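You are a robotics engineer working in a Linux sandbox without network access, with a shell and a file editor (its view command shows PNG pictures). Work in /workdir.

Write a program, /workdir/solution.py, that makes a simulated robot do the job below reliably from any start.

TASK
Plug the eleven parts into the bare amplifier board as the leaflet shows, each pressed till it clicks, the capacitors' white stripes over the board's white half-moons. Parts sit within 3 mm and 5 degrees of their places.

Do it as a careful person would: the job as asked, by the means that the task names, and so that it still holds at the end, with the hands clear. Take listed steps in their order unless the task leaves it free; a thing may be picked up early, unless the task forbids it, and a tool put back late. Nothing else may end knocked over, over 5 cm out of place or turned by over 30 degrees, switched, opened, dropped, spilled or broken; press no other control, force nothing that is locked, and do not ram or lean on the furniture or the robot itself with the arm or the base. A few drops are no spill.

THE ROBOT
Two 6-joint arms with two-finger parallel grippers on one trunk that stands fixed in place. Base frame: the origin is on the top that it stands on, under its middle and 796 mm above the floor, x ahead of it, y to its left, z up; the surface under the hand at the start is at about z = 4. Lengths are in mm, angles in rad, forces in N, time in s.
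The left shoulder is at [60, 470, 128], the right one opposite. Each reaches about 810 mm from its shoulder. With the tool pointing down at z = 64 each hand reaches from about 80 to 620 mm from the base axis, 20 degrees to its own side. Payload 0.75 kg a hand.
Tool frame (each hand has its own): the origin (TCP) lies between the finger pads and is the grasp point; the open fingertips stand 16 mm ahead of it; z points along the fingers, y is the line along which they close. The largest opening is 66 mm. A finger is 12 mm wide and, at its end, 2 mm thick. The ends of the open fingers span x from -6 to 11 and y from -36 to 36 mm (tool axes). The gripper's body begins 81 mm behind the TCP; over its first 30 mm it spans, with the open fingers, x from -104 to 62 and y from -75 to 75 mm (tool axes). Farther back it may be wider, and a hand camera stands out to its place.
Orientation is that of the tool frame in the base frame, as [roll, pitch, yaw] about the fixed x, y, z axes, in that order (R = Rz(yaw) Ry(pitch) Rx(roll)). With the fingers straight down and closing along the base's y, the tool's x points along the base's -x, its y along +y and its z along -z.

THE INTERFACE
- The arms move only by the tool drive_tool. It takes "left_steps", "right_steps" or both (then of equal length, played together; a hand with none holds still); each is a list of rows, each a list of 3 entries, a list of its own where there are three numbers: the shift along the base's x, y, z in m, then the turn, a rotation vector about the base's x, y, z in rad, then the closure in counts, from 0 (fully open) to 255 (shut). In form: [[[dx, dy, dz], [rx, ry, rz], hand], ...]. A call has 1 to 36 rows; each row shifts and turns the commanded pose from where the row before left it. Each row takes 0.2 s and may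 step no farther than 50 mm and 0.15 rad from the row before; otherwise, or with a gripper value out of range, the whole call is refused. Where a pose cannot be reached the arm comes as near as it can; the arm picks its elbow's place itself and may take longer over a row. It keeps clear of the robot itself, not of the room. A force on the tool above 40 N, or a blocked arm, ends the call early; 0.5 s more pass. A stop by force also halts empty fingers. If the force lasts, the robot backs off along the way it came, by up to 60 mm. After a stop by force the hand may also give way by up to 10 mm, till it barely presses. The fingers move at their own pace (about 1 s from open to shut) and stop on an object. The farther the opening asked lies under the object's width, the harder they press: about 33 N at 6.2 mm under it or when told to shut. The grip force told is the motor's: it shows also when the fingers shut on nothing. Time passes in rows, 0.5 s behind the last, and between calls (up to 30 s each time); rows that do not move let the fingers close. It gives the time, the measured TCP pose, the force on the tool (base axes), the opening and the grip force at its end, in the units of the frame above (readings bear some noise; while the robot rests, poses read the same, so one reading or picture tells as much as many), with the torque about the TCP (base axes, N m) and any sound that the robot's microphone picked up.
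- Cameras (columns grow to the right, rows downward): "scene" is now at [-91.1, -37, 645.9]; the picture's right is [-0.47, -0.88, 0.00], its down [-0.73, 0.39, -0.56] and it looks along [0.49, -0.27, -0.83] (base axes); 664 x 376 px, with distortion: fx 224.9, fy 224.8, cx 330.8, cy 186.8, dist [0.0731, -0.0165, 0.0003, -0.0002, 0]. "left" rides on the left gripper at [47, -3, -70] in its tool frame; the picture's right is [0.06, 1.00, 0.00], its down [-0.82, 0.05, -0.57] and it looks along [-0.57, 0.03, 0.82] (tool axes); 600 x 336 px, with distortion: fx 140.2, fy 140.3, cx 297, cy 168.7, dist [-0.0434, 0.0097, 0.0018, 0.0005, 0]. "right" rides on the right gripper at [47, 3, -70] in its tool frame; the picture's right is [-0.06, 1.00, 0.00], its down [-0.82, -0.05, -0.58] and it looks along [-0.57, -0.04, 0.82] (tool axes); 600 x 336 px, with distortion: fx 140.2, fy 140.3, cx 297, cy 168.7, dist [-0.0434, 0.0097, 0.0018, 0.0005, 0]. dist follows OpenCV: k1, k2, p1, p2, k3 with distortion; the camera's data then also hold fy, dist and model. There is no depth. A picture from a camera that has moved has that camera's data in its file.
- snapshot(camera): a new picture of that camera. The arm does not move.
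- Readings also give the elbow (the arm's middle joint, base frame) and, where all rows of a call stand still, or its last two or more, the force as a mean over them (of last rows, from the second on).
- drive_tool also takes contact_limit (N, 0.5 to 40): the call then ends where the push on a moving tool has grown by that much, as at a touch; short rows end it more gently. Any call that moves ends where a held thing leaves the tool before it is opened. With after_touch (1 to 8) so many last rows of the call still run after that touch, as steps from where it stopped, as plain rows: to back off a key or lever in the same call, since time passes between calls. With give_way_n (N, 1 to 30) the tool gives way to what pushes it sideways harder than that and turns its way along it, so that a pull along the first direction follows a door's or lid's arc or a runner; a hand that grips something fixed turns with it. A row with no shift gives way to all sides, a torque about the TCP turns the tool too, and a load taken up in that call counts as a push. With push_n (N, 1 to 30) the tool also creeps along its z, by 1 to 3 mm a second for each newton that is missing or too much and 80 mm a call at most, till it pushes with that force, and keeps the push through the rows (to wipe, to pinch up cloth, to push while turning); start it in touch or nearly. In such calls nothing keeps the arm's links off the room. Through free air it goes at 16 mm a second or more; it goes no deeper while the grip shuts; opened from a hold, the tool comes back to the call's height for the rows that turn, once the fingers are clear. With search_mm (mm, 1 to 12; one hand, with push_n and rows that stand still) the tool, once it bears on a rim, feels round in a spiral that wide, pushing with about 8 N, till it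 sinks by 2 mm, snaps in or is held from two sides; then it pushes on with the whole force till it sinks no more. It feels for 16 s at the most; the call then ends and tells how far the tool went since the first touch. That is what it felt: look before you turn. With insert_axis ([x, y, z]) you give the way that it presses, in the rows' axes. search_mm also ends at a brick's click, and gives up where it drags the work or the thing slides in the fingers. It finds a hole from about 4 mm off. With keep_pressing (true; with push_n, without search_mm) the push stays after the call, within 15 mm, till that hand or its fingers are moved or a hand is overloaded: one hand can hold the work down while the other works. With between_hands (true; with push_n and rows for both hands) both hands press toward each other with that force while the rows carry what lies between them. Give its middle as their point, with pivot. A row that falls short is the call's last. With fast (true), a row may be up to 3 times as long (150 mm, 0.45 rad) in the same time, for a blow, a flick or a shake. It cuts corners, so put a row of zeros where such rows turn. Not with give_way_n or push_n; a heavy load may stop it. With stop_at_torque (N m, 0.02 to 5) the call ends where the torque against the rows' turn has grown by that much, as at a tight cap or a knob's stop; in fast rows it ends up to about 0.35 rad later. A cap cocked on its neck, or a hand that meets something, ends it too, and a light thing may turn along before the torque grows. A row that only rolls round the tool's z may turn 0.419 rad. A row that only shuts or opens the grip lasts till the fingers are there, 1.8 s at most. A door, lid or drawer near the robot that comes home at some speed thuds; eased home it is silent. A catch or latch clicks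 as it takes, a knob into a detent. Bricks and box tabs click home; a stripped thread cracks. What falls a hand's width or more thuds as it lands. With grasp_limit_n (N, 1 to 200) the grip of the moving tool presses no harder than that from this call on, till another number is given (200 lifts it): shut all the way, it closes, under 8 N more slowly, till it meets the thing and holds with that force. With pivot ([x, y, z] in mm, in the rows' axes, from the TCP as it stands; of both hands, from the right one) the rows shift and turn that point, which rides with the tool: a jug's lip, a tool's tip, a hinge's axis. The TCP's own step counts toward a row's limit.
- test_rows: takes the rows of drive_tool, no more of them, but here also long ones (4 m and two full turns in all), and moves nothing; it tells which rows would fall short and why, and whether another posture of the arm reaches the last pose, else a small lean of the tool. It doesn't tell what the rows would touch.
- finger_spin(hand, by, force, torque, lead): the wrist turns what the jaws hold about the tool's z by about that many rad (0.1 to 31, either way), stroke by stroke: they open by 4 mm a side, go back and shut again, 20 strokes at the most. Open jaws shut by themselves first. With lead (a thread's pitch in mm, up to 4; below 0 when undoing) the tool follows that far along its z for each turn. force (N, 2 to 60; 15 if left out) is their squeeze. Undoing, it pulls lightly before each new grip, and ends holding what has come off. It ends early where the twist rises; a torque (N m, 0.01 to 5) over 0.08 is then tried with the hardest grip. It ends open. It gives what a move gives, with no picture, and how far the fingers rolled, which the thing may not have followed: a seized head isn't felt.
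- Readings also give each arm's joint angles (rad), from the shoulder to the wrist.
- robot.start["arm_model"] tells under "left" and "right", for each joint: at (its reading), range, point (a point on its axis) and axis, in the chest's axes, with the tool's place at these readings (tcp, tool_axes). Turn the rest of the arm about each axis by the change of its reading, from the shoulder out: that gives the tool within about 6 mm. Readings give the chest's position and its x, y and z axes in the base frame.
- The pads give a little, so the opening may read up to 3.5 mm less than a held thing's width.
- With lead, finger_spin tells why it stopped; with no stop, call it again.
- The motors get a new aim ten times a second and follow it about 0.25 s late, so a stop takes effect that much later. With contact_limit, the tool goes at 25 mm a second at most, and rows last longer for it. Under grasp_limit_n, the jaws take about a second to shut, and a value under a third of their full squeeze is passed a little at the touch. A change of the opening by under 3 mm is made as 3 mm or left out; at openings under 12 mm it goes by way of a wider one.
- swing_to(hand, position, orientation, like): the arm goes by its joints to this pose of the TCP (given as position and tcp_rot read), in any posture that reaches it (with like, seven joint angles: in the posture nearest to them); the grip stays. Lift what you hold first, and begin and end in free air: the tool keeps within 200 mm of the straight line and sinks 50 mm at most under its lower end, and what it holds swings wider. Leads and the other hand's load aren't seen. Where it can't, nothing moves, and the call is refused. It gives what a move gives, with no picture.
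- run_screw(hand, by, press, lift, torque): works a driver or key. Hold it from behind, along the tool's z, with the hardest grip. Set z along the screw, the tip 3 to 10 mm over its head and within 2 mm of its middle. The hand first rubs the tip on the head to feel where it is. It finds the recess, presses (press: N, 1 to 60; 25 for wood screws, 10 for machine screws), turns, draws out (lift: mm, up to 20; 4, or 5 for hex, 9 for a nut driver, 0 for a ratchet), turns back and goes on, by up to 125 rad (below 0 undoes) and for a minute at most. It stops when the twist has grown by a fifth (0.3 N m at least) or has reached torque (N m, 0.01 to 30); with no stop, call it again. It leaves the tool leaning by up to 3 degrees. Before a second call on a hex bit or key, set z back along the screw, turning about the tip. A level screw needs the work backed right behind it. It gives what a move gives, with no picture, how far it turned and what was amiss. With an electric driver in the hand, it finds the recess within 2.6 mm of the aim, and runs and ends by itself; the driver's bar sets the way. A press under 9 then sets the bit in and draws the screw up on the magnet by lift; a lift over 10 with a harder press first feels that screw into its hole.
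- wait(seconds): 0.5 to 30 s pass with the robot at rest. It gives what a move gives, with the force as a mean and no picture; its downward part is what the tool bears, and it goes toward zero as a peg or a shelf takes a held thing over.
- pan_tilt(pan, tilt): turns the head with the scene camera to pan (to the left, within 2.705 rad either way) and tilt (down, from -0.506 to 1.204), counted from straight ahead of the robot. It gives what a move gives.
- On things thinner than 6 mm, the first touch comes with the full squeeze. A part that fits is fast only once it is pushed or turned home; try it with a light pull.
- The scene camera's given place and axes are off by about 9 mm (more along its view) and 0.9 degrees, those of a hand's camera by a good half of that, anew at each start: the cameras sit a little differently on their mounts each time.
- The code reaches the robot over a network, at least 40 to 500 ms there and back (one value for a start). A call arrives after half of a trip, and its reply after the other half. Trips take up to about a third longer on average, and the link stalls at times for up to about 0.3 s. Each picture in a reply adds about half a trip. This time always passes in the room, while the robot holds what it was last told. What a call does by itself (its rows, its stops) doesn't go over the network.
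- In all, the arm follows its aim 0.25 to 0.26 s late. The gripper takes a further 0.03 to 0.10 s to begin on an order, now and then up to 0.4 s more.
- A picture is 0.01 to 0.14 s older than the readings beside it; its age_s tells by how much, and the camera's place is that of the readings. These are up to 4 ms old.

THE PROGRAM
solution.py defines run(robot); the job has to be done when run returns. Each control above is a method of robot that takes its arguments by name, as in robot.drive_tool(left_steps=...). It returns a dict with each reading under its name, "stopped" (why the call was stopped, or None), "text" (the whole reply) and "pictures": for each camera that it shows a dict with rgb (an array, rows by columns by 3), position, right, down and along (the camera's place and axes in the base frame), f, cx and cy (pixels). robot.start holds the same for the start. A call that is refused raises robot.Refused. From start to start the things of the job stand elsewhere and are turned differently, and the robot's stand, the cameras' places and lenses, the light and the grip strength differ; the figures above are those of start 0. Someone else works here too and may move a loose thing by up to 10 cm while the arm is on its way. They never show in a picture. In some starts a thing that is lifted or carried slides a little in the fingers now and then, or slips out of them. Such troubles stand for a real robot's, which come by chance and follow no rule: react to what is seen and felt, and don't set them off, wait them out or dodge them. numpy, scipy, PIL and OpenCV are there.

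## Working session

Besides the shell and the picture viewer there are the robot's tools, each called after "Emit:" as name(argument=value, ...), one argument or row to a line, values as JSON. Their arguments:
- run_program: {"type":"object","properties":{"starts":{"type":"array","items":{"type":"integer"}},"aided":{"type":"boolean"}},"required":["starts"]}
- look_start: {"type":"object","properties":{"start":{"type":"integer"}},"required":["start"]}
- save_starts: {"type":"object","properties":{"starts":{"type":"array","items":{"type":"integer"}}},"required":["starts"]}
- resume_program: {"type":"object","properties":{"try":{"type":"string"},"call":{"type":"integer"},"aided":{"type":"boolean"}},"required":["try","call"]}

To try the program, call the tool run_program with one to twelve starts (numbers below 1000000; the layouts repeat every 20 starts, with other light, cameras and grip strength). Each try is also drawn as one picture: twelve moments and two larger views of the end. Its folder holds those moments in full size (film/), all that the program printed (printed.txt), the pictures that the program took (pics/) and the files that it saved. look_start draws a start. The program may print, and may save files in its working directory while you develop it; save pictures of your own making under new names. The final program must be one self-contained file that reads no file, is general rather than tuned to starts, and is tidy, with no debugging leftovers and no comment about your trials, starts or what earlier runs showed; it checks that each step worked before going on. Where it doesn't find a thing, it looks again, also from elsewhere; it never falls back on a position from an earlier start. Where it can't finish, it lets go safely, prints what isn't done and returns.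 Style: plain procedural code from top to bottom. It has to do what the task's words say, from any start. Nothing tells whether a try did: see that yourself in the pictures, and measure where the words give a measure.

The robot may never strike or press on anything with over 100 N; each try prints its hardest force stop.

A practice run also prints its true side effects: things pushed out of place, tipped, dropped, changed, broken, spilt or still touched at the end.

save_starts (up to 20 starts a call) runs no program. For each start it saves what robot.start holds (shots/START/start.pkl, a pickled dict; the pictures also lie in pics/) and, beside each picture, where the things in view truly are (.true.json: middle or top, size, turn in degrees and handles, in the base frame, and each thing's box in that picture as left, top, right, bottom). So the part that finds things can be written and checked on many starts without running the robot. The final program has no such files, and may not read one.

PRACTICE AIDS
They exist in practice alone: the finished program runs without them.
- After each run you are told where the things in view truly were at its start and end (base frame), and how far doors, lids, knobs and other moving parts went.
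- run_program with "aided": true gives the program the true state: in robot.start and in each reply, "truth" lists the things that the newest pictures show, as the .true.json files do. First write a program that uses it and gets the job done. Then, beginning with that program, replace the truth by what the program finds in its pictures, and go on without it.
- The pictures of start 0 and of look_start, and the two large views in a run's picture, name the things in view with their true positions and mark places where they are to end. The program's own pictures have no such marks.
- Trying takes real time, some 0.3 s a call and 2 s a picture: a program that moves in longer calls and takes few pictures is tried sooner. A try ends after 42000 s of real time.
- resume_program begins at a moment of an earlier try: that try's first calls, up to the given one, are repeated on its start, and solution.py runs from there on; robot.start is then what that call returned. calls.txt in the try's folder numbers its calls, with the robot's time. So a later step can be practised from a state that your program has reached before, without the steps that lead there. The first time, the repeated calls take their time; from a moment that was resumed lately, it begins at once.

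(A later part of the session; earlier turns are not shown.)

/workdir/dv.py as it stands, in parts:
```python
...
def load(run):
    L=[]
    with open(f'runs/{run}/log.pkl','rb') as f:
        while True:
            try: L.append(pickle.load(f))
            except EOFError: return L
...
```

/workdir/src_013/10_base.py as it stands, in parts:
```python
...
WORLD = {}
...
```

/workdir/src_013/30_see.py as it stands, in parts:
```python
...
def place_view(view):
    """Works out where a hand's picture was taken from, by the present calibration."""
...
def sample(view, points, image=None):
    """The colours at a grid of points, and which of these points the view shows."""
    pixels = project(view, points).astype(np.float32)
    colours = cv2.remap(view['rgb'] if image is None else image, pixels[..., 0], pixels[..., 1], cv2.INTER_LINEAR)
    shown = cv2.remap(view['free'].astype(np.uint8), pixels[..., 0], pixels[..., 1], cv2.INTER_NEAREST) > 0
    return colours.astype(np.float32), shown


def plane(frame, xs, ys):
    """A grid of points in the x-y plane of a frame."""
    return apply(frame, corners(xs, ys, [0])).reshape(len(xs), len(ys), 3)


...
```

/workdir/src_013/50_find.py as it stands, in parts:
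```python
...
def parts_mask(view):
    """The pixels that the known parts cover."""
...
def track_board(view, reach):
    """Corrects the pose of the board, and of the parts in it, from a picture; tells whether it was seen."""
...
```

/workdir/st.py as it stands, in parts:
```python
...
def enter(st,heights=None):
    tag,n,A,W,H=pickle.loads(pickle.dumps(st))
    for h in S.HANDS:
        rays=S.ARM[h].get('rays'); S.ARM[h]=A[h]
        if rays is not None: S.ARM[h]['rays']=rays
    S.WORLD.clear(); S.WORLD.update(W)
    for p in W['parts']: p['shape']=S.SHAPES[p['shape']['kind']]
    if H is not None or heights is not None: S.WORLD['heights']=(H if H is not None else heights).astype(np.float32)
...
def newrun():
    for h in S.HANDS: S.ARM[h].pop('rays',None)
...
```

```bash
cd /workdir && cat src/50_find.py; cat st.py b2.py ed.py ps.sh pk.sh tv.sh
```

```text
# ---------------------------------------------------------------- finding the stands and the parts

# In the bench's frame, which is where the board lies at first.
TABLE_TOP = -25.6
MAT_TOP = -21.6
MAT_FRONT = -72.0
STAND_TOP = -9.2


def fixtures():
    return [{'shape': HOLDER, 'pose': WORLD['board']}] + WORLD['stands']


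def resting_parts(but=None):
    return [part for part in WORLD['parts'] if part['pose'] is not None and part is not but]


def middle_of(part):
    return apply(part['pose'], part['shape']['middle'])


def lies_on(fixture, points):
    return np.all(abs(apply(inverse(fixture['pose']), points)[..., :2]) < fixture['shape']['hull'].max(0)[:2], -1)


def floor_under(points):
    """The height of the table, the mat, the stands or the board under points."""
    level = WORLD['bench'][2, 3] + np.where(apply(inverse(WORLD['bench']), points)[..., 0] > MAT_FRONT, MAT_TOP, TABLE_TOP)
    for fixture in fixtures():
        level = np.where(lies_on(fixture, points), fixture['pose'][2, 3], level)
    return level


def parts_mask(view):
    """The pixels that the known parts cover."""
    mask = np.zeros(view['free'].shape, bool)
    for part in WORLD['parts']:
        placed = view['tool'] @ part['in hand'] if part is ARM[view['hand']]['held'] else part['pose']
        if placed is not None:
            mask |= cover(view, apply(placed, part['shape']['hull']))
    return grown(mask, 3)


def layers(views, points, images):
    """The images' values at a grid of points, for each view that looks down on them; NaN where it does not."""
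    stack = []
    for view, image in zip(views, images):
        values, shown = sample(view, points, image)
        sight = points - view['camera'][:3, 3]
        distance = np.linalg.norm(sight, axis=-1)
        shown &= (-sight[..., 2] > 0.5 * distance) & (distance < 380) & (sight @ view['camera'][:3, 2] > 0)
        values[~shown] = np.nan
        stack.append(values)
    return np.array(stack)


def typical(stack, share=0.5):
    """The value that this share of the views stays under; zero where there is none."""
    ranks = np.round(np.maximum(np.isfinite(stack).sum(0) - 1, 0) * share).astype(int)
    return np.nan_to_num(np.take_along_axis(np.sort(stack, 0), ranks[None], 0)[0])


def mosaic(views, points):
    return typical(layers(views, points, [view['rgb'] / view['white'] for view in views]))


def patches(views, point, radius, count, others):
    """Patches from the views that show a point best, from as different sides as may be."""
    offers = []
    for view in views:
        column, row = np.round(project(view, point)).astype(int)
        sight = view['camera'][:3, 3] - point
        distance = np.linalg.norm(sight)
        if 0 <= row < view['free'].shape[0] and 0 <= column < view['free'].shape[1] and view['free'][row, column] \
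                and sight[2] > 0.4 * distance:
            offers.append([distance, sight / distance, view])
    pieces = []
    while offers and len(pieces) < count:
        _, direction, view = offers.pop(int(np.argmin([offer[0] for offer in offers])))
        piece = patch(view, point, radius, others)
        if piece is not None and piece['shown'].mean() > 0.5:
            pieces.append(piece)
            for offer in offers:
                offer[0] *= 1 + 0.5 * np.exp(-np.sum((offer[1] - direction) ** 2) / 0.15)
    return pieces


def find_stand(views, colour, guess, reach):
    """The pose of a stand near a guess, or None."""
    seen = mosaic(views, plane(guess, np.arange(-reach - 70, reach + 71, 2), np.arange(-reach - 90, reach + 91, 2)))
    best = 0.3, None
    for angle in range(-20, 21, 2):
        x, y, _ = abs(plane(turn('z', -angle), np.arange(-70, 71, 2), np.arange(-90, 91, 2))).transpose(2, 0, 1)
        top = np.array(MATERIALS[colour][0]) * np.clip(abs(x - SLOTS[1]) / 4, 0.4, 0.9)[..., None]
        model = np.where(((x < STAND_SIZE[0]) & (y < STAND_SIZE[1]))[..., None], top, (0.68, 0.66, 0.62))
        weights = ((x < STAND_SIZE[0] + 6) & (y < STAND_SIZE[1] + 8)).astype(np.float32)
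        scores = cv2.matchTemplate(seen, model.astype(np.float32), cv2.TM_CCOEFF_NORMED, mask=weights)
        _, score, _, (column, row) = cv2.minMaxLoc(np.nan_to_num(scores, posinf=0))
        if score > best[0]:
            best = score, guess @ shift(2 * row - reach, 2 * column - reach) @ turn('z', angle)
    if best[1] is None:
        return None
    pieces = patches(views, best[1][:3, 3], 100, 4, fixtures()[:1])
    return match(pieces, STANDS[colour], best[1], (4, 4, 0.1, 1e-4, 1e-4, 0.05), (2, 1, 0.5, 0, 0))[0]


def unlikeness(colours, material):
    """The squared distance of colours from a material's, in units of what is usual."""
    base, dimmest, brightest = MATERIALS[material]
    base = np.float32(base)
    lit = np.clip(colours @ base / (base @ base), dimmest, brightest)
    return ((colours - lit[..., None] * base) ** 2).sum(-1) / (0.05 + 0.1 * lit * base.max()) ** 2


def likeness(view, material):
    """How much each pixel looks like a material. The cooler's metal is known by the ripple of its fins."""
    colours = view['rgb'] / view['white']
    if material != 'metal':
        return np.exp(-unlikeness(colours, material))
    grey = colours.max(2)
    ripple = cv2.morphologyEx(grey, cv2.MORPH_CLOSE, np.ones((3, 3), np.uint8)) - grey
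    return cv2.blur(np.minimum(ripple * 10, 1), (3, 3)) * (grey - colours.min(2) < 0.15)


def peaks(votes, least):
    """The local maxima of a map, best first."""
    found = np.argwhere((votes == cv2.dilate(votes, np.ones((9, 9), np.uint8))) & (votes > least))
    return sorted(map(tuple, found), key=lambda peak: -votes[peak])


def coloured_spots(views, form):
    """The spots on the bench that look most like a kind of part."""
    points = plane(WORLD['bench'], np.arange(-220, 92, 2.0), np.arange(-340, 341, 2.0))
    points[..., 2] = floor_under(points)
    images = [likeness(view, form['key']) * ~parts_mask(view) for view in views]
    votes = np.max([typical(layers(views, points + (0, 0, height), images), 0.5) for height in (6, 13)], 0)
    votes = cv2.GaussianBlur(votes, (0, 0), form['size'].mean() / 5)
    xx, yy, xy = (cv2.Sobel(votes, -1, dx, dy) for dx, dy in ((2, 0), (0, 2), (1, 1)))
    roundness = (-(xx + yy) - np.hypot(xx - yy, 2 * xy)) * form['size'].mean() ** 2 / 100
    return [points[peak] for peak in peaks(roundness, 0.03)]


def blocked_spots(views):
    """The spots where something stands over a slot."""
    spots = []
    for stand, x in itertools.product(WORLD['stands'], SLOTS):
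        points = plane(stand['pose'], x + np.array([-5, 0, 5]), np.arange(-68, 69, 2.0))
        levels = layers(views, points, [view['rgb'].max(2) for view in views])
        depths = typical(1 - levels[:, 1] / np.maximum(levels[:, [0, 2]].min(1), 1), 0.8)
        hidden = cv2.GaussianBlur(1 - depths[None] / max(np.percentile(depths, 80), 0.05), (0, 0), 3)
        spots += [points[1, peak[1]] for peak in peaks(hidden, 0.4)]
    return spots


def lying_attitudes(form):
    """The ways in which a part can lie on a flat top."""
    rolls = (0, 90) if len(form['turns']) > 1 else (0, 90, 180, 270)
    return [turn('y', 90) @ turn('z', roll) for roll in rolls] + [turn('y', 180)]


def laid(form, attitude_, point):
    """The pose of a part that rests in an attitude with its middle over a point."""
    placed = shift(*point) @ attitude_ @ shift(*-form['middle'])
    return shift(z=floor_under(np.array(point, float)) - apply(placed, form['body'])[:, 2].min()) @ placed


def upright(placed):
    return placed[2, 2] > 0.95


def spreads_at(form, placed):
    """How far a resting part may be from its expected pose."""
    if upright(placed):
        return 3, 5, 0.15, 0.003, 0.003, 0.002 if form['kind'] == 'choke' else 0.1
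    return 6, 6, 2, 0.1, 0.1, 0.3


def sweep(pieces, form, placed, shifts):
    """The best of these shifts of a placed shape, by how its colours stand out in the patches, and that score."""
    names = ['none'] + [solid['material'] for solid in form['solids'] for _ in solid['faces']]
    total, middle = 0, apply(placed, form['middle'])
    for piece in pieces:
        if 'gains' not in piece:
            size = len(piece['shown']) // 3 * 2 + 1
            plain = cv2.medianBlur(np.clip(piece['colours'] * 180, 0, 255).astype(np.uint8), size) / np.float32(180)
            oddness = np.log1p(((piece['colours'] - plain) ** 2).sum(2) / 0.12**2)
            usable = piece['shown'] & (piece['others'][::2, ::2] < 1 / np.linalg.norm(middle - piece['camera'][:3, 3]))
            piece['gains'] = {name: (np.minimum(oddness, 2) - np.log1p(unlikeness(piece['colours'], name)) * 1.3) * usable
                              for name in set(names[1:])}
        labels = cast(piece, form, placed)[1][::2, ::2]
        scores = sum(cv2.filter2D(gains, -1, (np.array(names) == name)[labels].astype(np.float32),
                                  borderType=cv2.BORDER_CONSTANT) for name, gains in piece['gains'].items())
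        local = apply(inverse(piece['camera']), np.r_[[middle], middle + shifts])
        flat = local[:, 1::-1] / local[:, 2:] / piece['pitch']
        total += map_coordinates(scores, (flat[1:] - flat[0]).T + len(scores) // 2, order=1) / max((labels > 0).sum(), 1)
    return shift(*shifts[np.argmax(total)]) @ placed, total.max() / len(pieces)


def guesses(views, form, point, others, reach=18):
    """The rough poses that a part near a point may have, each with its score, best first."""
    point = np.r_[point[:2], floor_under(point)]
    pieces = patches(views, point + (0, 0, 9), np.linalg.norm(form['size']) / 2 + reach, 3, others)
    if not pieces:
        return []
    steps = np.arange(-reach, reach + 1, 1.5)
    spots = point + corners(steps, steps, [0])
    spots[:, 2] = floor_under(spots)
    found = [sweep(pieces, form, laid(form, turn('z', yaw) @ attitude_, point), spots - point)
             for attitude_ in lying_attitudes(form) for yaw in range(0, 360, 20)]
    for stand, x, angle in itertools.product(WORLD['stands'], SLOTS, (0,) if len(form['turns']) > 1 else (0, 180)):
        local = apply(inverse(stand['pose']), point)
        if abs(local[0] - x) < reach and abs(local[1]) < STAND_SIZE[1] + 10:
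            placed, score = sweep(pieces, form, stand['pose'] @ shift(x, local[1]) @ turn('z', angle),
                                  corners(np.arange(-7.5, 8, 1.5), steps, [0]) @ stand['pose'][:3, :3].T)
            found.append((placed, score + 0.1))
    return sorted(found, key=lambda entry: -entry[1])


def recognise(views, form, rough, others):
    """Fits a part from rough poses. Gives each fit with its verdict, best first."""
    middle = apply(rough[0], form['middle'])
    pieces = patches(views, middle, np.linalg.norm(form['size']) / 2 + 8, 5, others)
    tries = [(guess, guess, None) for guess in rough]
    for count, blurs in ((20, (1, 0.5)), (7, (0.5, 0, 0, 0))):
        tries = [(guess, *match(pieces, form, guess, spreads_at(form, guess), blurs, placed))
                 for guess, placed, _ in tries[:count]]
        tries.sort(key=lambda entry: -entry[2][0] * (1.05 if upright(entry[0]) else 1))
    return [entry[1:] for entry in tries]


def merit(form, placed, verdict):
    """How convincing a fit is; a true one comes to about one or more."""
    x, y, _ = apply(inverse(WORLD['bench']) @ placed, form['middle'])
    gain, misfit = verdict[:2] / max(verdict[2], 100)
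    unusual = (x < -230 or x > 82 or abs(y) > 280) * (1.5 if form['key'] in ('black', 'metal') else 0.4)
    return (gain - max(0, misfit - 0.6) - unusual) / (1.0 if form['kind'] == 'cooler' else 2.3)


def difference(form, first, second):
    """How far apart two poses of a part are, in mm and in rad, allowing for its symmetry."""
    distance = np.linalg.norm(apply(first, form['middle']) - apply(second, form['middle']))
    return distance, min(np.linalg.norm(twist(inverse(first) @ second @ turn('z', angle))[3:]) for angle in form['turns'])


def adopt(part, fits):
    """Takes the best fit as a part's pose, and notes whether the other ways round fit clearly worse."""
    form, (placed, verdict) = part['shape'], fits[0]
    rivals = [other[0] for rival, other in fits if difference(form, placed, rival)[1] > 0.6
              and upright(rival) >= upright(placed)]
    part.update(pose=placed, merit=merit(form, placed, verdict), sure=max(rivals, default=0) < 0.97 * verdict[0])


def search(views):
    """Finds, in these pictures, the parts whose place is not known."""
    for part in WORLD['parts']:
        if part['pose'] is not None:
            continue
        form, others = part['shape'], fixtures() + resting_parts()
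        spots = coloured_spots(views, form)[:14 if form['key'] == 'black' else 4]
        spots = (blocked_spots(views) if form['key'] in ('black', 'metal') else []) + spots
        taken = [middle_of(other) for other in resting_parts()]
        best = 0.75, None
        for spot in spots:
            if any(np.hypot(*(spot - place)[:2]) < 11 for place in taken):
                continue
            rough = guesses(views, form, spot, others)
            if not rough or rough[0][1] < 0.1:
                continue
            fits = recognise(views, form, [placed for placed, _ in rough], others)
            middle = apply(fits[0][0], form['middle'])
            if all(np.hypot(*(middle - place)[:2]) > 11 for place in taken) and merit(form, *fits[0]) > best[0]:
                best = merit(form, *fits[0]), fits
                if best[0] > 1.12:
                    break
        if best[1] is not None:
            adopt(part, best[1])


# ---------------------------------------------------------------- what else is on the bench

LEAFLET_FOOT = 82.0
LEAFLET_LEAN = 20.0
TRUNK_FRONT = 45.0


def find_leaflet(views):
    """The frame of the leaflet's foot: that of the leaning plane on which the pictures agree best."""
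    greys = [view['rgb'].mean(2).astype(np.float32) for view in views]
    best = 0.3, WORLD['bench'] @ shift(LEAFLET_FOOT - 10, 0, MAT_TOP)
    for offset, yaw in itertools.product(range(-24, 25, 2), range(-4, 5, 2)):
        foot = WORLD['bench'] @ shift(LEAFLET_FOOT + offset, 70, MAT_TOP) @ turn('z', yaw)
        stack = layers(views, plane(foot @ turn('y', LEAFLET_LEAN - 90), np.arange(8, 130, 3), np.arange(-190, 190, 3)), greys)
        details = np.array([layer - cv2.GaussianBlur(layer, (7, 7), 2.5) for layer in stack])
        known = np.isfinite(details)
        details = np.where(known, details, 0)
        agreement = (details.sum(0) ** 2 - (details**2).sum(0)).sum() / ((known.sum(0) - 1) * (details**2).sum(0) + 1e-9).sum()
        if agreement > best[0]:
            best = agreement, foot
    return best[1]


def map_points():
    return plane(shift(*MAP_ORIGIN), np.arange(MAP_SHAPE[0]) * CELL, np.arange(MAP_SHAPE[1]) * CELL)


def bench_map(views):
    """The heights of the bench and of what lies about on it. Without pictures, all of it counts as crowded."""
    points = map_points()
    heights = points[..., 2] = floor_under(points)
    x, y, _ = np.moveaxis(apply(inverse(WORLD['bench']), points), -1, 0)
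    clutter = np.full(MAP_SHAPE, 55.0)
    if views:
        views = [dict(view, free=view['free'] & ~parts_mask(view)) for view in views]
        seen = mosaic(views, points + (0, 0, 3))
        odd = (np.ptp(seen, axis=2) > 0.17) | (seen.max(2) < 0.4)
        odd &= ~grown(heights > WORLD['bench'][2, 3] + MAT_TOP + 1, 6)
        for part in resting_parts():
            odd &= np.hypot(*np.moveaxis(points - middle_of(part), -1, 0)[:2]) > np.linalg.norm(part['shape']['size']) / 2
        thin, wide = (grown(~grown(~odd, pixels), pixels + spare) for pixels, spare in ((1, 1), (7, 6)))
        _, labels, boxes, _ = cv2.connectedComponentsWithStats(thin.astype(np.uint8))
        thin &= (boxes[:, 2:4].max(1) * CELL > 27)[labels]
        clutter = np.where(wide | (x > 90) | (abs(y) > 345), 55, np.where(thin, np.where(abs(y) > 290, 45, 16), 0))
    slope = apply(inverse(WORLD['leaflet']), points)[..., 0] / np.tan(np.radians(LEAFLET_LEAN))
    leaflet, trunk = np.minimum(slope + 4, 300) * (abs(y - 70) < 240), 170 * (points[..., 0] < TRUNK_FRONT)
    return np.max([heights, clutter, leaflet, trunk], 0).astype(np.float32)


def height_map(but=None):
    """The heights of the bench, the stands, the board and the parts at rest."""
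    heights = WORLD['heights'].copy()
    for thing in fixtures() + resting_parts(but):
        raise_map(heights, apply(thing['pose'], thing['shape']['hull']))
    return heights


# ---------------------------------------------------------------- looking round

# Where each hand looks, in the bench's frame, and its yaw and pitch.
SURVEY = {'right': ((-100, -60, 30, -10), (-110, -220, -30, 0), (-20, -150, 0, -25), (10, -240, -80, 0), (0, -170, 70, -20)),
          'left': ((-120, 120, -60, -15), (-130, 230, 10, 10), (-80, 170, 60, -10), (-20, 250, 0, -20),
                   (-10, 130, -20, -25), (30, 130, -80, -20), (40, 210, -90, 0), (-70, 200, -130, 0))}


def call_up(hand):
    """Makes room for a hand by parking the other one."""
    other = HANDS[1 - HANDS.index(hand)]
    if tool_pose(other)[1, 3] * SIDE[other] < 330 or tool_pose(other)[2, 3] < 200:
        park(other)


def survey(hand, twisted=0.0):
    """Takes pictures all over a hand's half of the bench, with the hand turned by so many degrees more."""
    call_up(hand)
    views = []
    for x, y, yaw, pitch in SURVEY[hand]:
        goal = standpoint(hand, apply(WORLD['bench'], (x, y, STAND_TOP)), attitude(yaw + twisted, pitch), 150, 22)
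        if goal is not None and travel(hand, goal):
            views.append(look(hand))
    return views


def nearer_hand(point):
    return 'left' if point[1] > max(WORLD['bench'][1, 3] + 100, -70) else 'right'


def look_from(hand, point, direction):
    """Takes a close picture of a point from about this direction, or gives None."""
    options = list(itertools.product(range(-180, 180, 30), (-35, -15, 5, 30), (12, 30), (110, 125, 145, 175, 220)))
    goals = np.array([aimed(hand, point, distance, attitude(yaw, pitch), drop) for yaw, pitch, drop, distance in options])
    joints = joints_for(hand, goals)
    distances = np.array(options)[:, 3]
    sights = ((goals @ ARM[hand]['eye'])[:, :3, 3] - point) / distances[:, None]
    costs = np.linalg.norm(sights - direction / np.linalg.norm(direction), axis=1) + distances / 150 \
        + 0.05 * abs(joints - ARM[hand]['joints']).max(1)
    good = reachable(joints, 0.08) & (headroom(widened(height_map(), 10), goals, hand_points(hand)) > 16)
    call_up(hand)
    for index in [index for index in np.argsort(costs) if good[index]][:4]:
        if travel(hand, goals[index]):
            return look(hand)
    return None


def examine(part):
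    """Looks at a part from close by till it is plain how it rests. Gives the pictures."""
    form, views, point = part['shape'], [], middle_of(part)
    hand = nearer_hand(point)
    telling = part['pose'][:3, 0 if abs(part['pose'][2, 2]) > 0.7 else 2] * (1, 1, 0)
    aside = np.cross(telling, (0, 0, 1))
    for direction in (telling, -telling, aside, -aside):
        view = look_from(hand, point, direction + (0, 0, 1.3))
        views += [view] if view else []
        if len(views) < 2:
            continue
        others = fixtures() + resting_parts(part)
        rough = [placed for placed, _ in guesses(views, form, point, others, 12)]
        if rough:
            adopt(part, recognise(views, form, rough, others))
            if part['sure'] and part['merit'] > 1:
                break
    return views


def inspect(part):
    """Examines a part, also where it has got to nearby. Where it is not found, its pose becomes None."""
    part['inspected'] = True
    for _ in range(2):
        views = examine(part)
        if len(views) < 2 or part['merit'] >= 0.75:
            return
        part['pose'] = None
        search(views)
        if part['pose'] is None:
            break
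    part['pose'], WORLD['stale'] = None, True


def refit(part, views, slack=0.05):
    """Corrects a resting part's pose from pictures; gives False where they show that it is not there."""
    form, placed = part['shape'], part['pose'].copy()
    pieces = patches(views, middle_of(part), np.linalg.norm(form['size']) / 2 + 8, 3, fixtures() + resting_parts(part))
    if upright(placed):
        placed[2, 3] = floor_under(placed[:3, 3])
    spreads = spreads_at(form, placed) if upright(placed) else (3, 3, 0.3, 0.02, 0.02, 0.08)
    fitted, verdict = match(pieces, form, placed, spreads, (2, 1, 0.5, 0, 0), slack=slack)
    if merit(form, fitted, verdict) < 0.55:
        return not pieces
    part['pose'] = fitted
    return True


def move_fixture(old, new, parts):
    for part in parts:
        part['pose'] = new @ inverse(old) @ part['pose']
    return new


def track_board(view, reach):
    """Corrects the pose of the board, and of the parts in it, from a picture; tells whether it was seen."""
    found = board_in_view(view, reach)
    if found is None:
        return False
    whiten = np.linalg.cholesky(np.linalg.inv(found[1] + np.diag([0.05] * 3 + [0.0005] * 3) ** 2)).T
    level = shift(z=WORLD['bench'][2, 3] - WORLD['board'][2, 3]) @ WORLD['board']

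    def board(unknowns):
        return level @ pose(unknowns[:3] * (reach, reach, 0.7), unknowns[3:] * (0.002, 0.002, reach / 200))

    def residuals(unknowns):
        return np.r_[whiten @ twist(inverse(board(unknowns) @ found[0]) @ view['camera']), unknowns]

    values = fit(residuals, np.zeros(6), 6) * (1, 1, 1, 0, 0, 1)
    inside = [part for part in resting_parts() if part['site'] is not None]
    WORLD['board'] = move_fixture(WORLD['board'], board(values), inside)
    return True


def locate_board(hand):
    """Looks for the board from well above. Gives the picture in which it was found, or None."""
    call_up(hand)
    for angles in CALIBRATION_ATTITUDES[hand][:4]:
        goal = standpoint(hand, WORLD['board'][:3, 3], attitude(*angles), 190, 28, 45)
        if goal is not None and travel(hand, goal):
            view = look(hand)
            if track_board(view, 110):
                return view
    return None


def track_stand(stand, view, point):
    """Corrects a stand's pose across its slots from their dark lines; tells whether the picture agrees with it."""
    xs, ys = np.arange(-60, 60.1, 0.25), np.arange(-69, 70, 3.0)
    points = plane(stand['pose'], xs, ys)
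    colours, shown = sample(dict(view, free=view['free'] & ~parts_mask(view)), points)
    grey = colours.mean(2)
    dark = np.minimum(2.5 * (1 - grey / (cv2.morphologyEx(grey, cv2.MORPH_CLOSE, np.ones((33, 1))) + 1)), 1)
    profile = np.r_[[-0.5] * 16, [1] * 17, [-0.5] * 16][:, None] / 17
    weights = cv2.erode(shown.astype(np.float32), np.ones((33, 1))) / (1 + np.sum((points - point) ** 2, -1) / 30**2)
    lines = cv2.filter2D(dark, -1, profile) * weights
    pivot = apply(inverse(stand['pose']), point)[1]
    moves = corners(np.arange(-20, 20.1, 0.25), np.arange(-0.1, 0.101, 0.005), [0])
    rows = [(slot + moves[:, :1] - moves[:, 1:2] * (ys - pivot) - xs[0]) * 4 for slot in SLOTS]
    scores, counts = (sum(map_coordinates(layer, [row, 0 * row + np.arange(len(ys))], order=1).sum(1) for row in rows)
                      for layer in (lines, weights))
    best = np.argmax(scores / (counts + 2) - 3 * moves[:, 1] ** 2)
    if scores[best] > 0.3 * counts[best] and counts[best] > 3:
        across, yaw, _ = moves[best]
        riders = [part for part in resting_parts() if abs(across) > 3 and lies_on(stand, middle_of(part))]
        stand['pose'] = move_fixture(stand['pose'], stand['pose'] @ pose((across, pivot, 0), (0, 0, yaw)) @ shift(y=-pivot), riders)
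        return True
    return np.median(counts) < 4


def take_stock(views):
    """Finds the leaflet, the stands and the loose parts in pictures of the whole bench."""
    WORLD['leaflet'] = find_leaflet(views)
    WORLD['stands'] = []
    for colour, y in (('pink', 200), ('white', -200)):
        placed = find_stand(views, colour, WORLD['bench'] @ shift(0, y, STAND_TOP), 120)
        if placed is not None:
            WORLD['stands'].append({'shape': STANDS[colour], 'pose': placed})
    for part in resting_parts():
        if part['site'] is None and not refit(part, views, 0.6):
            part['pose'] = None
    search(views)
    WORLD['heights'] = bench_map(views)


def look_round():
    """Goes over the whole bench again, from other sides each time."""
    WORLD['heights'] = bench_map([])
    WORLD['rounds'] += 1
    views = []
    for hand in ('right', 'left'):
        views += filter(None, [locate_board(hand)])
        views += survey(hand, (0, 25, -25)[WORLD['rounds'] % 3])
    if views:
        take_stock(views)
    WORLD['stale'] = False
import pickle, numpy as np, cv2, plain as S
from dv import save, sheet
np.set_printoptions(precision=2,suppress=True,linewidth=200)
def states(run):
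    out=[]
    with open(f'runs/{run}/states.pkl','rb') as f:
        while True:
            try: out.append(pickle.load(f))
            except EOFError: return out
def pics(run):
    """call number -> (hand, picture, joints, opening)"""
    from dv import toolT
    out={}; i=0; last=None
    with open(f'runs/{run}/log.pkl','rb') as f:
        while True:
            try: n,k,o=pickle.load(f)
            except EOFError: return out
            i+=1
            if 'left_position' in o: last=o
            if n=='snapshot' and k['camera']!='scene':
                h=k['camera']; p=o['pictures'][h]; out[i]=dict({a:p[a] for a in ('rgb','f','fy','cx','cy','dist')},hand=h,joints=S.backward(h,toolT(last,h)),opening=last[h+'_opening'],n=i)
def enter(st,heights=None):
    tag,n,A,W,H=pickle.loads(pickle.dumps(st))
    for h in S.HANDS:
        rays=S.ARM[h].get('rays'); S.ARM[h]=A[h]
        if rays is not None: S.ARM[h]['rays']=rays
    S.WORLD.clear(); S.WORLD.update(W)
    for p in W['parts']: p['shape']=S.SHAPES[p['shape']['kind']]
    if H is not None or heights is not None: S.WORLD['heights']=(H if H is not None else heights).astype(np.float32)
def view(P,n): return S.place_view(dict(P[n]))
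def newrun():
    for h in S.HANDS: S.ARM[h].pop('rays',None)
def model(piece,form,placed):
    near,lab=S.cast(piece,form,placed); im=cv2.resize(np.clip(piece['colours']*220,0,255).astype(np.uint8),None,fx=4,fy=4,interpolation=cv2.INTER_CUBIC)
    lab=cv2.resize(lab.astype(np.uint8),im.shape[:2],interpolation=cv2.INTER_NEAREST); names=np.array([0]+[k+1 for k,s in enumerate(form['solids']) for _ in s['faces']])
    g=lab if len(form['solids'][0]['faces'])<8 else names[lab]
    e=(g!=np.roll(g,1,0))|(g!=np.roll(g,1,1)); o=im.copy(); o[e]=(255,0,255); return im,o
from st import *
cases=pickle.load(open('boards.pkl','rb')); out=[]; last=None
for s,st,p,reach,ok in cases:
    if ok or reach!=3: continue
    if s!=last: newrun()
    last=s; enter(st); v=S.place_view(dict(p)); usable=v['free']&~S.parts_mask(v); cam=S.inverse(S.WORLD['board'])@v['camera']
    m=S.cover(v,S.corners((-55,55),(-84,84),[0]),cam)&usable
    im=v['rgb'].copy(); im[~m]=im[~m]*.45+60
    im=im[:260,150:450]; cv2.putText(im,f'{s}:{st[1]}',(3,15),0,.5,(255,0,0),1); out.append(im)
cv2.imwrite('k4.png',sheet(out[:16],4)[...,::-1]); print(len(out))
def sub(path,old,new,cnt=1):
    path='src/'+path; s=open(path).read(); assert old in s,(path,old[:60]); open(path,'w').write(s.replace(old,new,cnt))
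def cut(path,start,end,new):
    path='src/'+path; s=open(path).read(); a=s.index(start); b=len(s) if end is None else s.index(end,a); open(path,'w').write(s[:a]+new+s[b:])
B,M,E,H,F,P,G,J='10_base.py','20_move.py','30_see.py','40_shapes.py','50_find.py','60_plan.py','65_handle.py','70_main.py'
#!/bin/bash
# ps.sh RUN : one line per pick
grep -E "> pick|< pick = False|> put|poke|bear .* (16|21|26|30|34|42) =|snap|pop|press_on_top|> look_round|> set_aside|stopped|Error|travel failed" runs/$1/trace.txt | awk '
/> pick/{split($5,a,"@"); k=a[1]; h="?"; if($0~/ left /)h="l"; if($0~/ right /)h="r"; match($0,/\]\/[0-9]+\//); printf "\n%s %ds %s%s/%s", $1,$2,k,substr($0,RSTART+1,RLENGTH-2),h; next}
/< pick = False/{printf " MISS"; next}
/> put/{printf " >%s:", substr($6,1,2); next}
/> press_on_top/{printf " TOP:"; next}
/> look_round/{printf " LOOK"; next}
/> set_aside/{printf " ASIDE"; next}
/travel failed/{printf " tf"; next}
/stopped/{printf " STOP"; next}
/Error/{printf " ERR"; next}
/poke/{match($0,/ z [-0-9.]+/); z=substr($0,RSTART+3,RLENGTH-3); printf " %s", z; next}
/bear/{match($0,/\] [0-9]+ =/); F=substr($0,RSTART+2,RLENGTH-4); printf " B%s", F; next}
/snap/{printf " SNAP"} /pop/{printf " POP"}'; echo
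#!/bin/bash
# pk.sh RUN FROM TO : pokes and grip changes
awk -v a=$2 -v b=$3 '($1+0>=a && $1+0<=b && $1 ~ /^[0-9]+$/)' runs/$1/trace.txt | grep -E "> pick|> put|poke|measure_grip|track_stand|lower miss|bear|refit|snap" | sed -E 's/ +/ /g; s/\[ /[/g; s/ \]/]/g; s/([0-9])\. /\1 /g; s/([0-9])\.\]/\1]/g; s/-0 /0 /g; s/-0\]/0]/g; s/^[0-9]+ [0-9.]+ (- )?//; s/poke.* = \[([^]]*)\] z ([-0-9.]+) F \[[^,]*,[^,]*, ([-0-9]+).*toolx (.*)/p(\1)\2\/\3/; s/measure_grip .* None (\[[^]]*\]) (\[[^]]*\]).*/g\1\2/; s/track_stand.* (True|False) (\[[^]]*\]).*/st\1\2/; s/lower miss (\[[^]]*\]).*/m\1/; s/bear .*\] ([0-9]+) = .*moved (\[[^]]*\]) F (.*)/B\1\2/; s/refit.*(True|False) (\[[^]]*\]) (\[[^]]*\]).*/r\2\3/; s/^> /\n> /; s/ ?!! .*snap.*/SNAP/' | tr '\n' ' ' | sed 's/ > /\n> /g'; echo
#!/bin/bash
# compact trace: tv.sh RUN FROM TO
awk -v a=$2 -v b=$3 '($1+0>=a && $1+0<=b && $1 ~ /^[0-9]+$/)' runs/$1/trace.txt | grep -vE "\[1[0-9]\] 0.60|set_opening|locate_board|< fill|- plan|bear .* 0 =" | sed -E 's/ +/ /g; s/\[ /[/g; s/ \]/]/g; s/view = None //; s/toolx.*//; s/(poke [a-z]+) [a-z]+T[^]]*\]\/[-0-9]+\/[-0-9]+/\1/; s/dict view \[[^]]*\]//; s/-0\. /0 /g; s/0\. /0 /g' | cut -c1-150
```

```bash
cd /workdir
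sed -n 278,302p src/30_see.py; cat b3.py | head -40; cat > b4.py <<'E'
from st import *
cases=pickle.load(open('boards.pkl','rb')); last=None; rows=[]
for s,st,p,reach,ok in cases[::6]:
    if not ok: continue
    if s!=last: newrun()
    last=s; enter(st); v=S.place_view(dict(p)); S.track_board(v,reach)
    v['free']=v['free']&~S.parts_mask(v)
    xs,ys=np.arange(-60,60.01,.2),np.arange(-90,90.01,.2)
    pts=S.plane(S.WORLD['board'],xs,ys); c,sh=S.sample(v,pts); sh&=np.linalg.norm(pts-v['camera'][:3,3],axis=-1)<150
    X,Y=np.meshgrid(xs,ys,indexing='ij'); far=cv2.dilate((abs(S.BOARD_PRINT)>.02).astype(np.uint8),np.ones((21,21)))==0
    g=sh&far&(abs(X)<52)&(abs(Y)<81); h=sh&((abs(X)>57)&(abs(X)<59)|(abs(Y)>87)); w=sh&(cv2.erode((S.BOARD_PRINT>.95).astype(np.uint8),np.ones((13,13)))>0)
    f=lambda m: (np.median(c[m],0)/v['white']).round(2) if m.sum()>30 else None
    print(s,st[1],v['white'].round(0),f(g),f(h),f(w))
E
python b4.py
```

```text
                                   (95, -30, 0), (150, 0, -25)),
                         'left': ((-50, -35, 0), (-10, -10, -30), (25, -5, -35), (-85, -35, 0), (-130, -15, 30),
                                  (-170, 0, 35))}
BOARD_ERRORS = np.array([15, 15, 1.5, 0.04])


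def attitude(yaw, pitch=0.0, roll=0.0):
    return turn('z', yaw) @ turn('y', pitch) @ turn('x', roll) @ DOWN


def solve_arms(sightings, rough):
    """Fits the board's pose and both arms' errors to the pictures of the board."""
    def board(unknowns):
        x, y, z, yaw = unknowns[:4] * BOARD_ERRORS
        return rough @ pose((x, y, z), (0, 0, yaw))

    def errors(unknowns, hand):
        return unknowns[4:].reshape(2, -1)[HANDS.index(hand)] * ARM_ERRORS

    def residuals(unknowns):
        misfits = [unknowns]
        for view, camera, whiten in sightings:
            hand = view['hand']
            expected = tool_pose(hand, view['joints'], errors(unknowns, hand)) @ ARM[hand]['eye']
            misfits.append(whiten @ twist(inverse(board(unknowns) @ camera) @ expected))
from st import *
cases=pickle.load(open('boards.pkl','rb')); out=[]; last=None; prof={k:[] for k in range(4)}
ims=[]
for i,(s,st,p,reach,ok) in enumerate(cases):
    if not ok or i%3: continue
    if s!=last: newrun()
    last=s; enter(st); v=S.place_view(dict(p))
    if not S.track_board(v,reach): continue
    v2=dict(v,free=v['free']&~S.parts_mask(v))
    xs,ys=np.arange(-70,70.1,.25),np.arange(-104,104.1,.25)
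    c,sh=S.sample(v2,S.plane(S.WORLD['board'],xs,ys)); c=c/v['white']
    if len(ims)<6 and i%9==0: ims.append(cv2.resize((c*sh[...,None]*300)[::-1,::-1],None,fx=.5,fy=.5))
    r=(c[...,1]-c[...,0])/(c[...,1]+c[...,0]+.1); r[~sh]=np.nan
    for k,(a,ax,t,e) in enumerate(((r[:,104*4-240:104*4+240],1,-xs,55),(r[:,104*4-240:104*4+240],1,xs,55),(r[280-160:280+160],0,-ys,84),(r[280-160:280+160],0,ys,84))):
        o=np.argsort(t); 
        if np.isfinite(np.take(a,np.flatnonzero(abs(t-e)<4),1-ax)).all(1-ax).sum()>60:
            m=np.nanmedian(a,ax)[o]; prof[k].append(np.interp(e+np.arange(-4,6.1,.5),t[o],m))
for k in prof:
    P=np.array(prof[k]); print(k,len(P),np.nanmedian(P,0)); lv=np.nanmedian(P[:,:4],1); e=[np.interp(-.5,-p[4:14]/l,np.arange(-2,3,.5)) for p,l in zip(P,lv)]; print('  edge',np.nanmedian(e).round(2),np.nanstd(e).round(2))
cv2.imwrite('k4.png',sheet(ims,3)[...,::-1])
72 86 [246. 232. 225.] [0.17 0.43 0.32] [0.35 0.35 0.37] None
72 151 [248. 242. 246.] [0.13 0.33 0.24] [0.45 0.44 0.43] [0.98 0.99 0.94]
72 297 [254. 239. 232.] [0.17 0.36 0.28] [0.11 0.11 0.1 ] [0.9  0.9  0.88]
62 107 [238. 227. 215.] [0.16 0.41 0.31] [0.34 0.35 0.38] [0.88 0.89 0.87]
62 178 [250. 238. 225.] [0.14 0.33 0.25] [0.49 0.46 0.42] [0.85 0.84 0.81]
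62 252 [207. 197. 187.] [0.18 0.41 0.31] [0.19 0.2  0.2 ] [1.14 1.15 1.12]
62 334 [254. 242. 229.] [0.15 0.33 0.26] None [0.87 0.87 0.86]
77 95 [223. 216. 218.] [0.15 0.38 0.29] [0.35 0.36 0.38] [0.84 0.82 0.76]
77 192 [236. 228. 230.] [0.13 0.33 0.24] [0.33 0.34 0.36] [0.92 0.92 0.89]
77 359 [223. 216. 218.] [0.16 0.35 0.27] [0.13 0.12 0.12] [0.9  0.89 0.85]
68 181 [255. 237. 208.] [0.13 0.33 0.24] [0.37 0.38 0.39] [0.86 0.87 0.85]
68 346 [255. 237. 208.] [0.18 0.41 0.32] [0.55 0.53 0.5 ] [1.   1.03 1.03]
68 437 [255. 237. 208.] [0.11 0.24 0.19] [0.45 0.47 0.49] None
68 527 [254. 236. 208.] [0.2  0.4  0.33] [0.21 0.2  0.19] [0.97 0.98 1.  ]
73 109 [212. 206. 206.] [0.08 0.22 0.15] [0.28 0.28 0.29] None
73 235 [195. 190. 190.] [0.11 0.29 0.22] [0.38 0.36 0.32] [0.79 0.78 0.74]
73 349 [182. 177. 177.] [0.14 0.34 0.26] [0.49 0.47 0.43] [1.04 1.03 1.01]
73 512 [168. 163. 163.] [0.2  0.44 0.34] [0.16 0.16 0.15] [1.19 1.19 1.15]
61 133 [232. 220. 209.] [0.12 0.32 0.23] [0.52 0.49 0.46] [0.87 0.87 0.83]
65 89 [209. 202. 198.] [0.16 0.4  0.29] [0.38 0.39 0.39] [0.84 0.82 0.74]
65 152 [211. 202. 195.] [0.1  0.27 0.18] [0.41 0.39 0.36] [0.82 0.8  0.73]
65 260 [221. 214. 209.] [0.18 0.39 0.31] [0.38 0.38 0.38] [1.04 1.04 1.01]
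65 379 [200. 193. 189.] [0.18 0.38 0.29] [0.13 0.13 0.12] [0.97 0.95 0.9 ]
65 715 [196. 189. 185.] [0.17 0.39 0.29] [0.52 0.48 0.45] [0.85 0.84 0.81]
60 143 [200. 203. 205.] [0.12 0.32 0.23] [0.5  0.48 0.45] [0.84 0.85 0.81]
60 264 [190. 193. 195.] [0.17 0.42 0.32] [0.48 0.49 0.51] [0.85 0.83 0.74]
60 378 [179. 181. 183.] [0.21 0.45 0.36] [0.18 0.19 0.19] [1.15 1.16 1.11]
60 445 [200. 203. 205.] [0.15 0.37 0.28] [0.47 0.45 0.44] [0.8  0.8  0.78]
67 131 [233. 229. 231.] [0.12 0.33 0.25] [0.31 0.32 0.34] None
67 372 [158. 155. 156.] [0.23 0.47 0.38] [0.16 0.16 0.15] [1.25 1.25 1.22]
63 102 [195. 198. 200.] [0.14 0.38 0.29] [0.31 0.32 0.34] None
63 254 [191. 194. 196.] [0.11 0.29 0.22] [0.41 0.38 0.35] [0.81 0.8  0.76]
63 648 [207. 210. 213.] [0.14 0.35 0.27] [0.47 0.47 0.47] [0.9  0.9  0.88]
63 714 [187. 190. 192.] [0.11 0.28 0.22] [0.13 0.12 0.11] [0.76 0.76 0.74]
```

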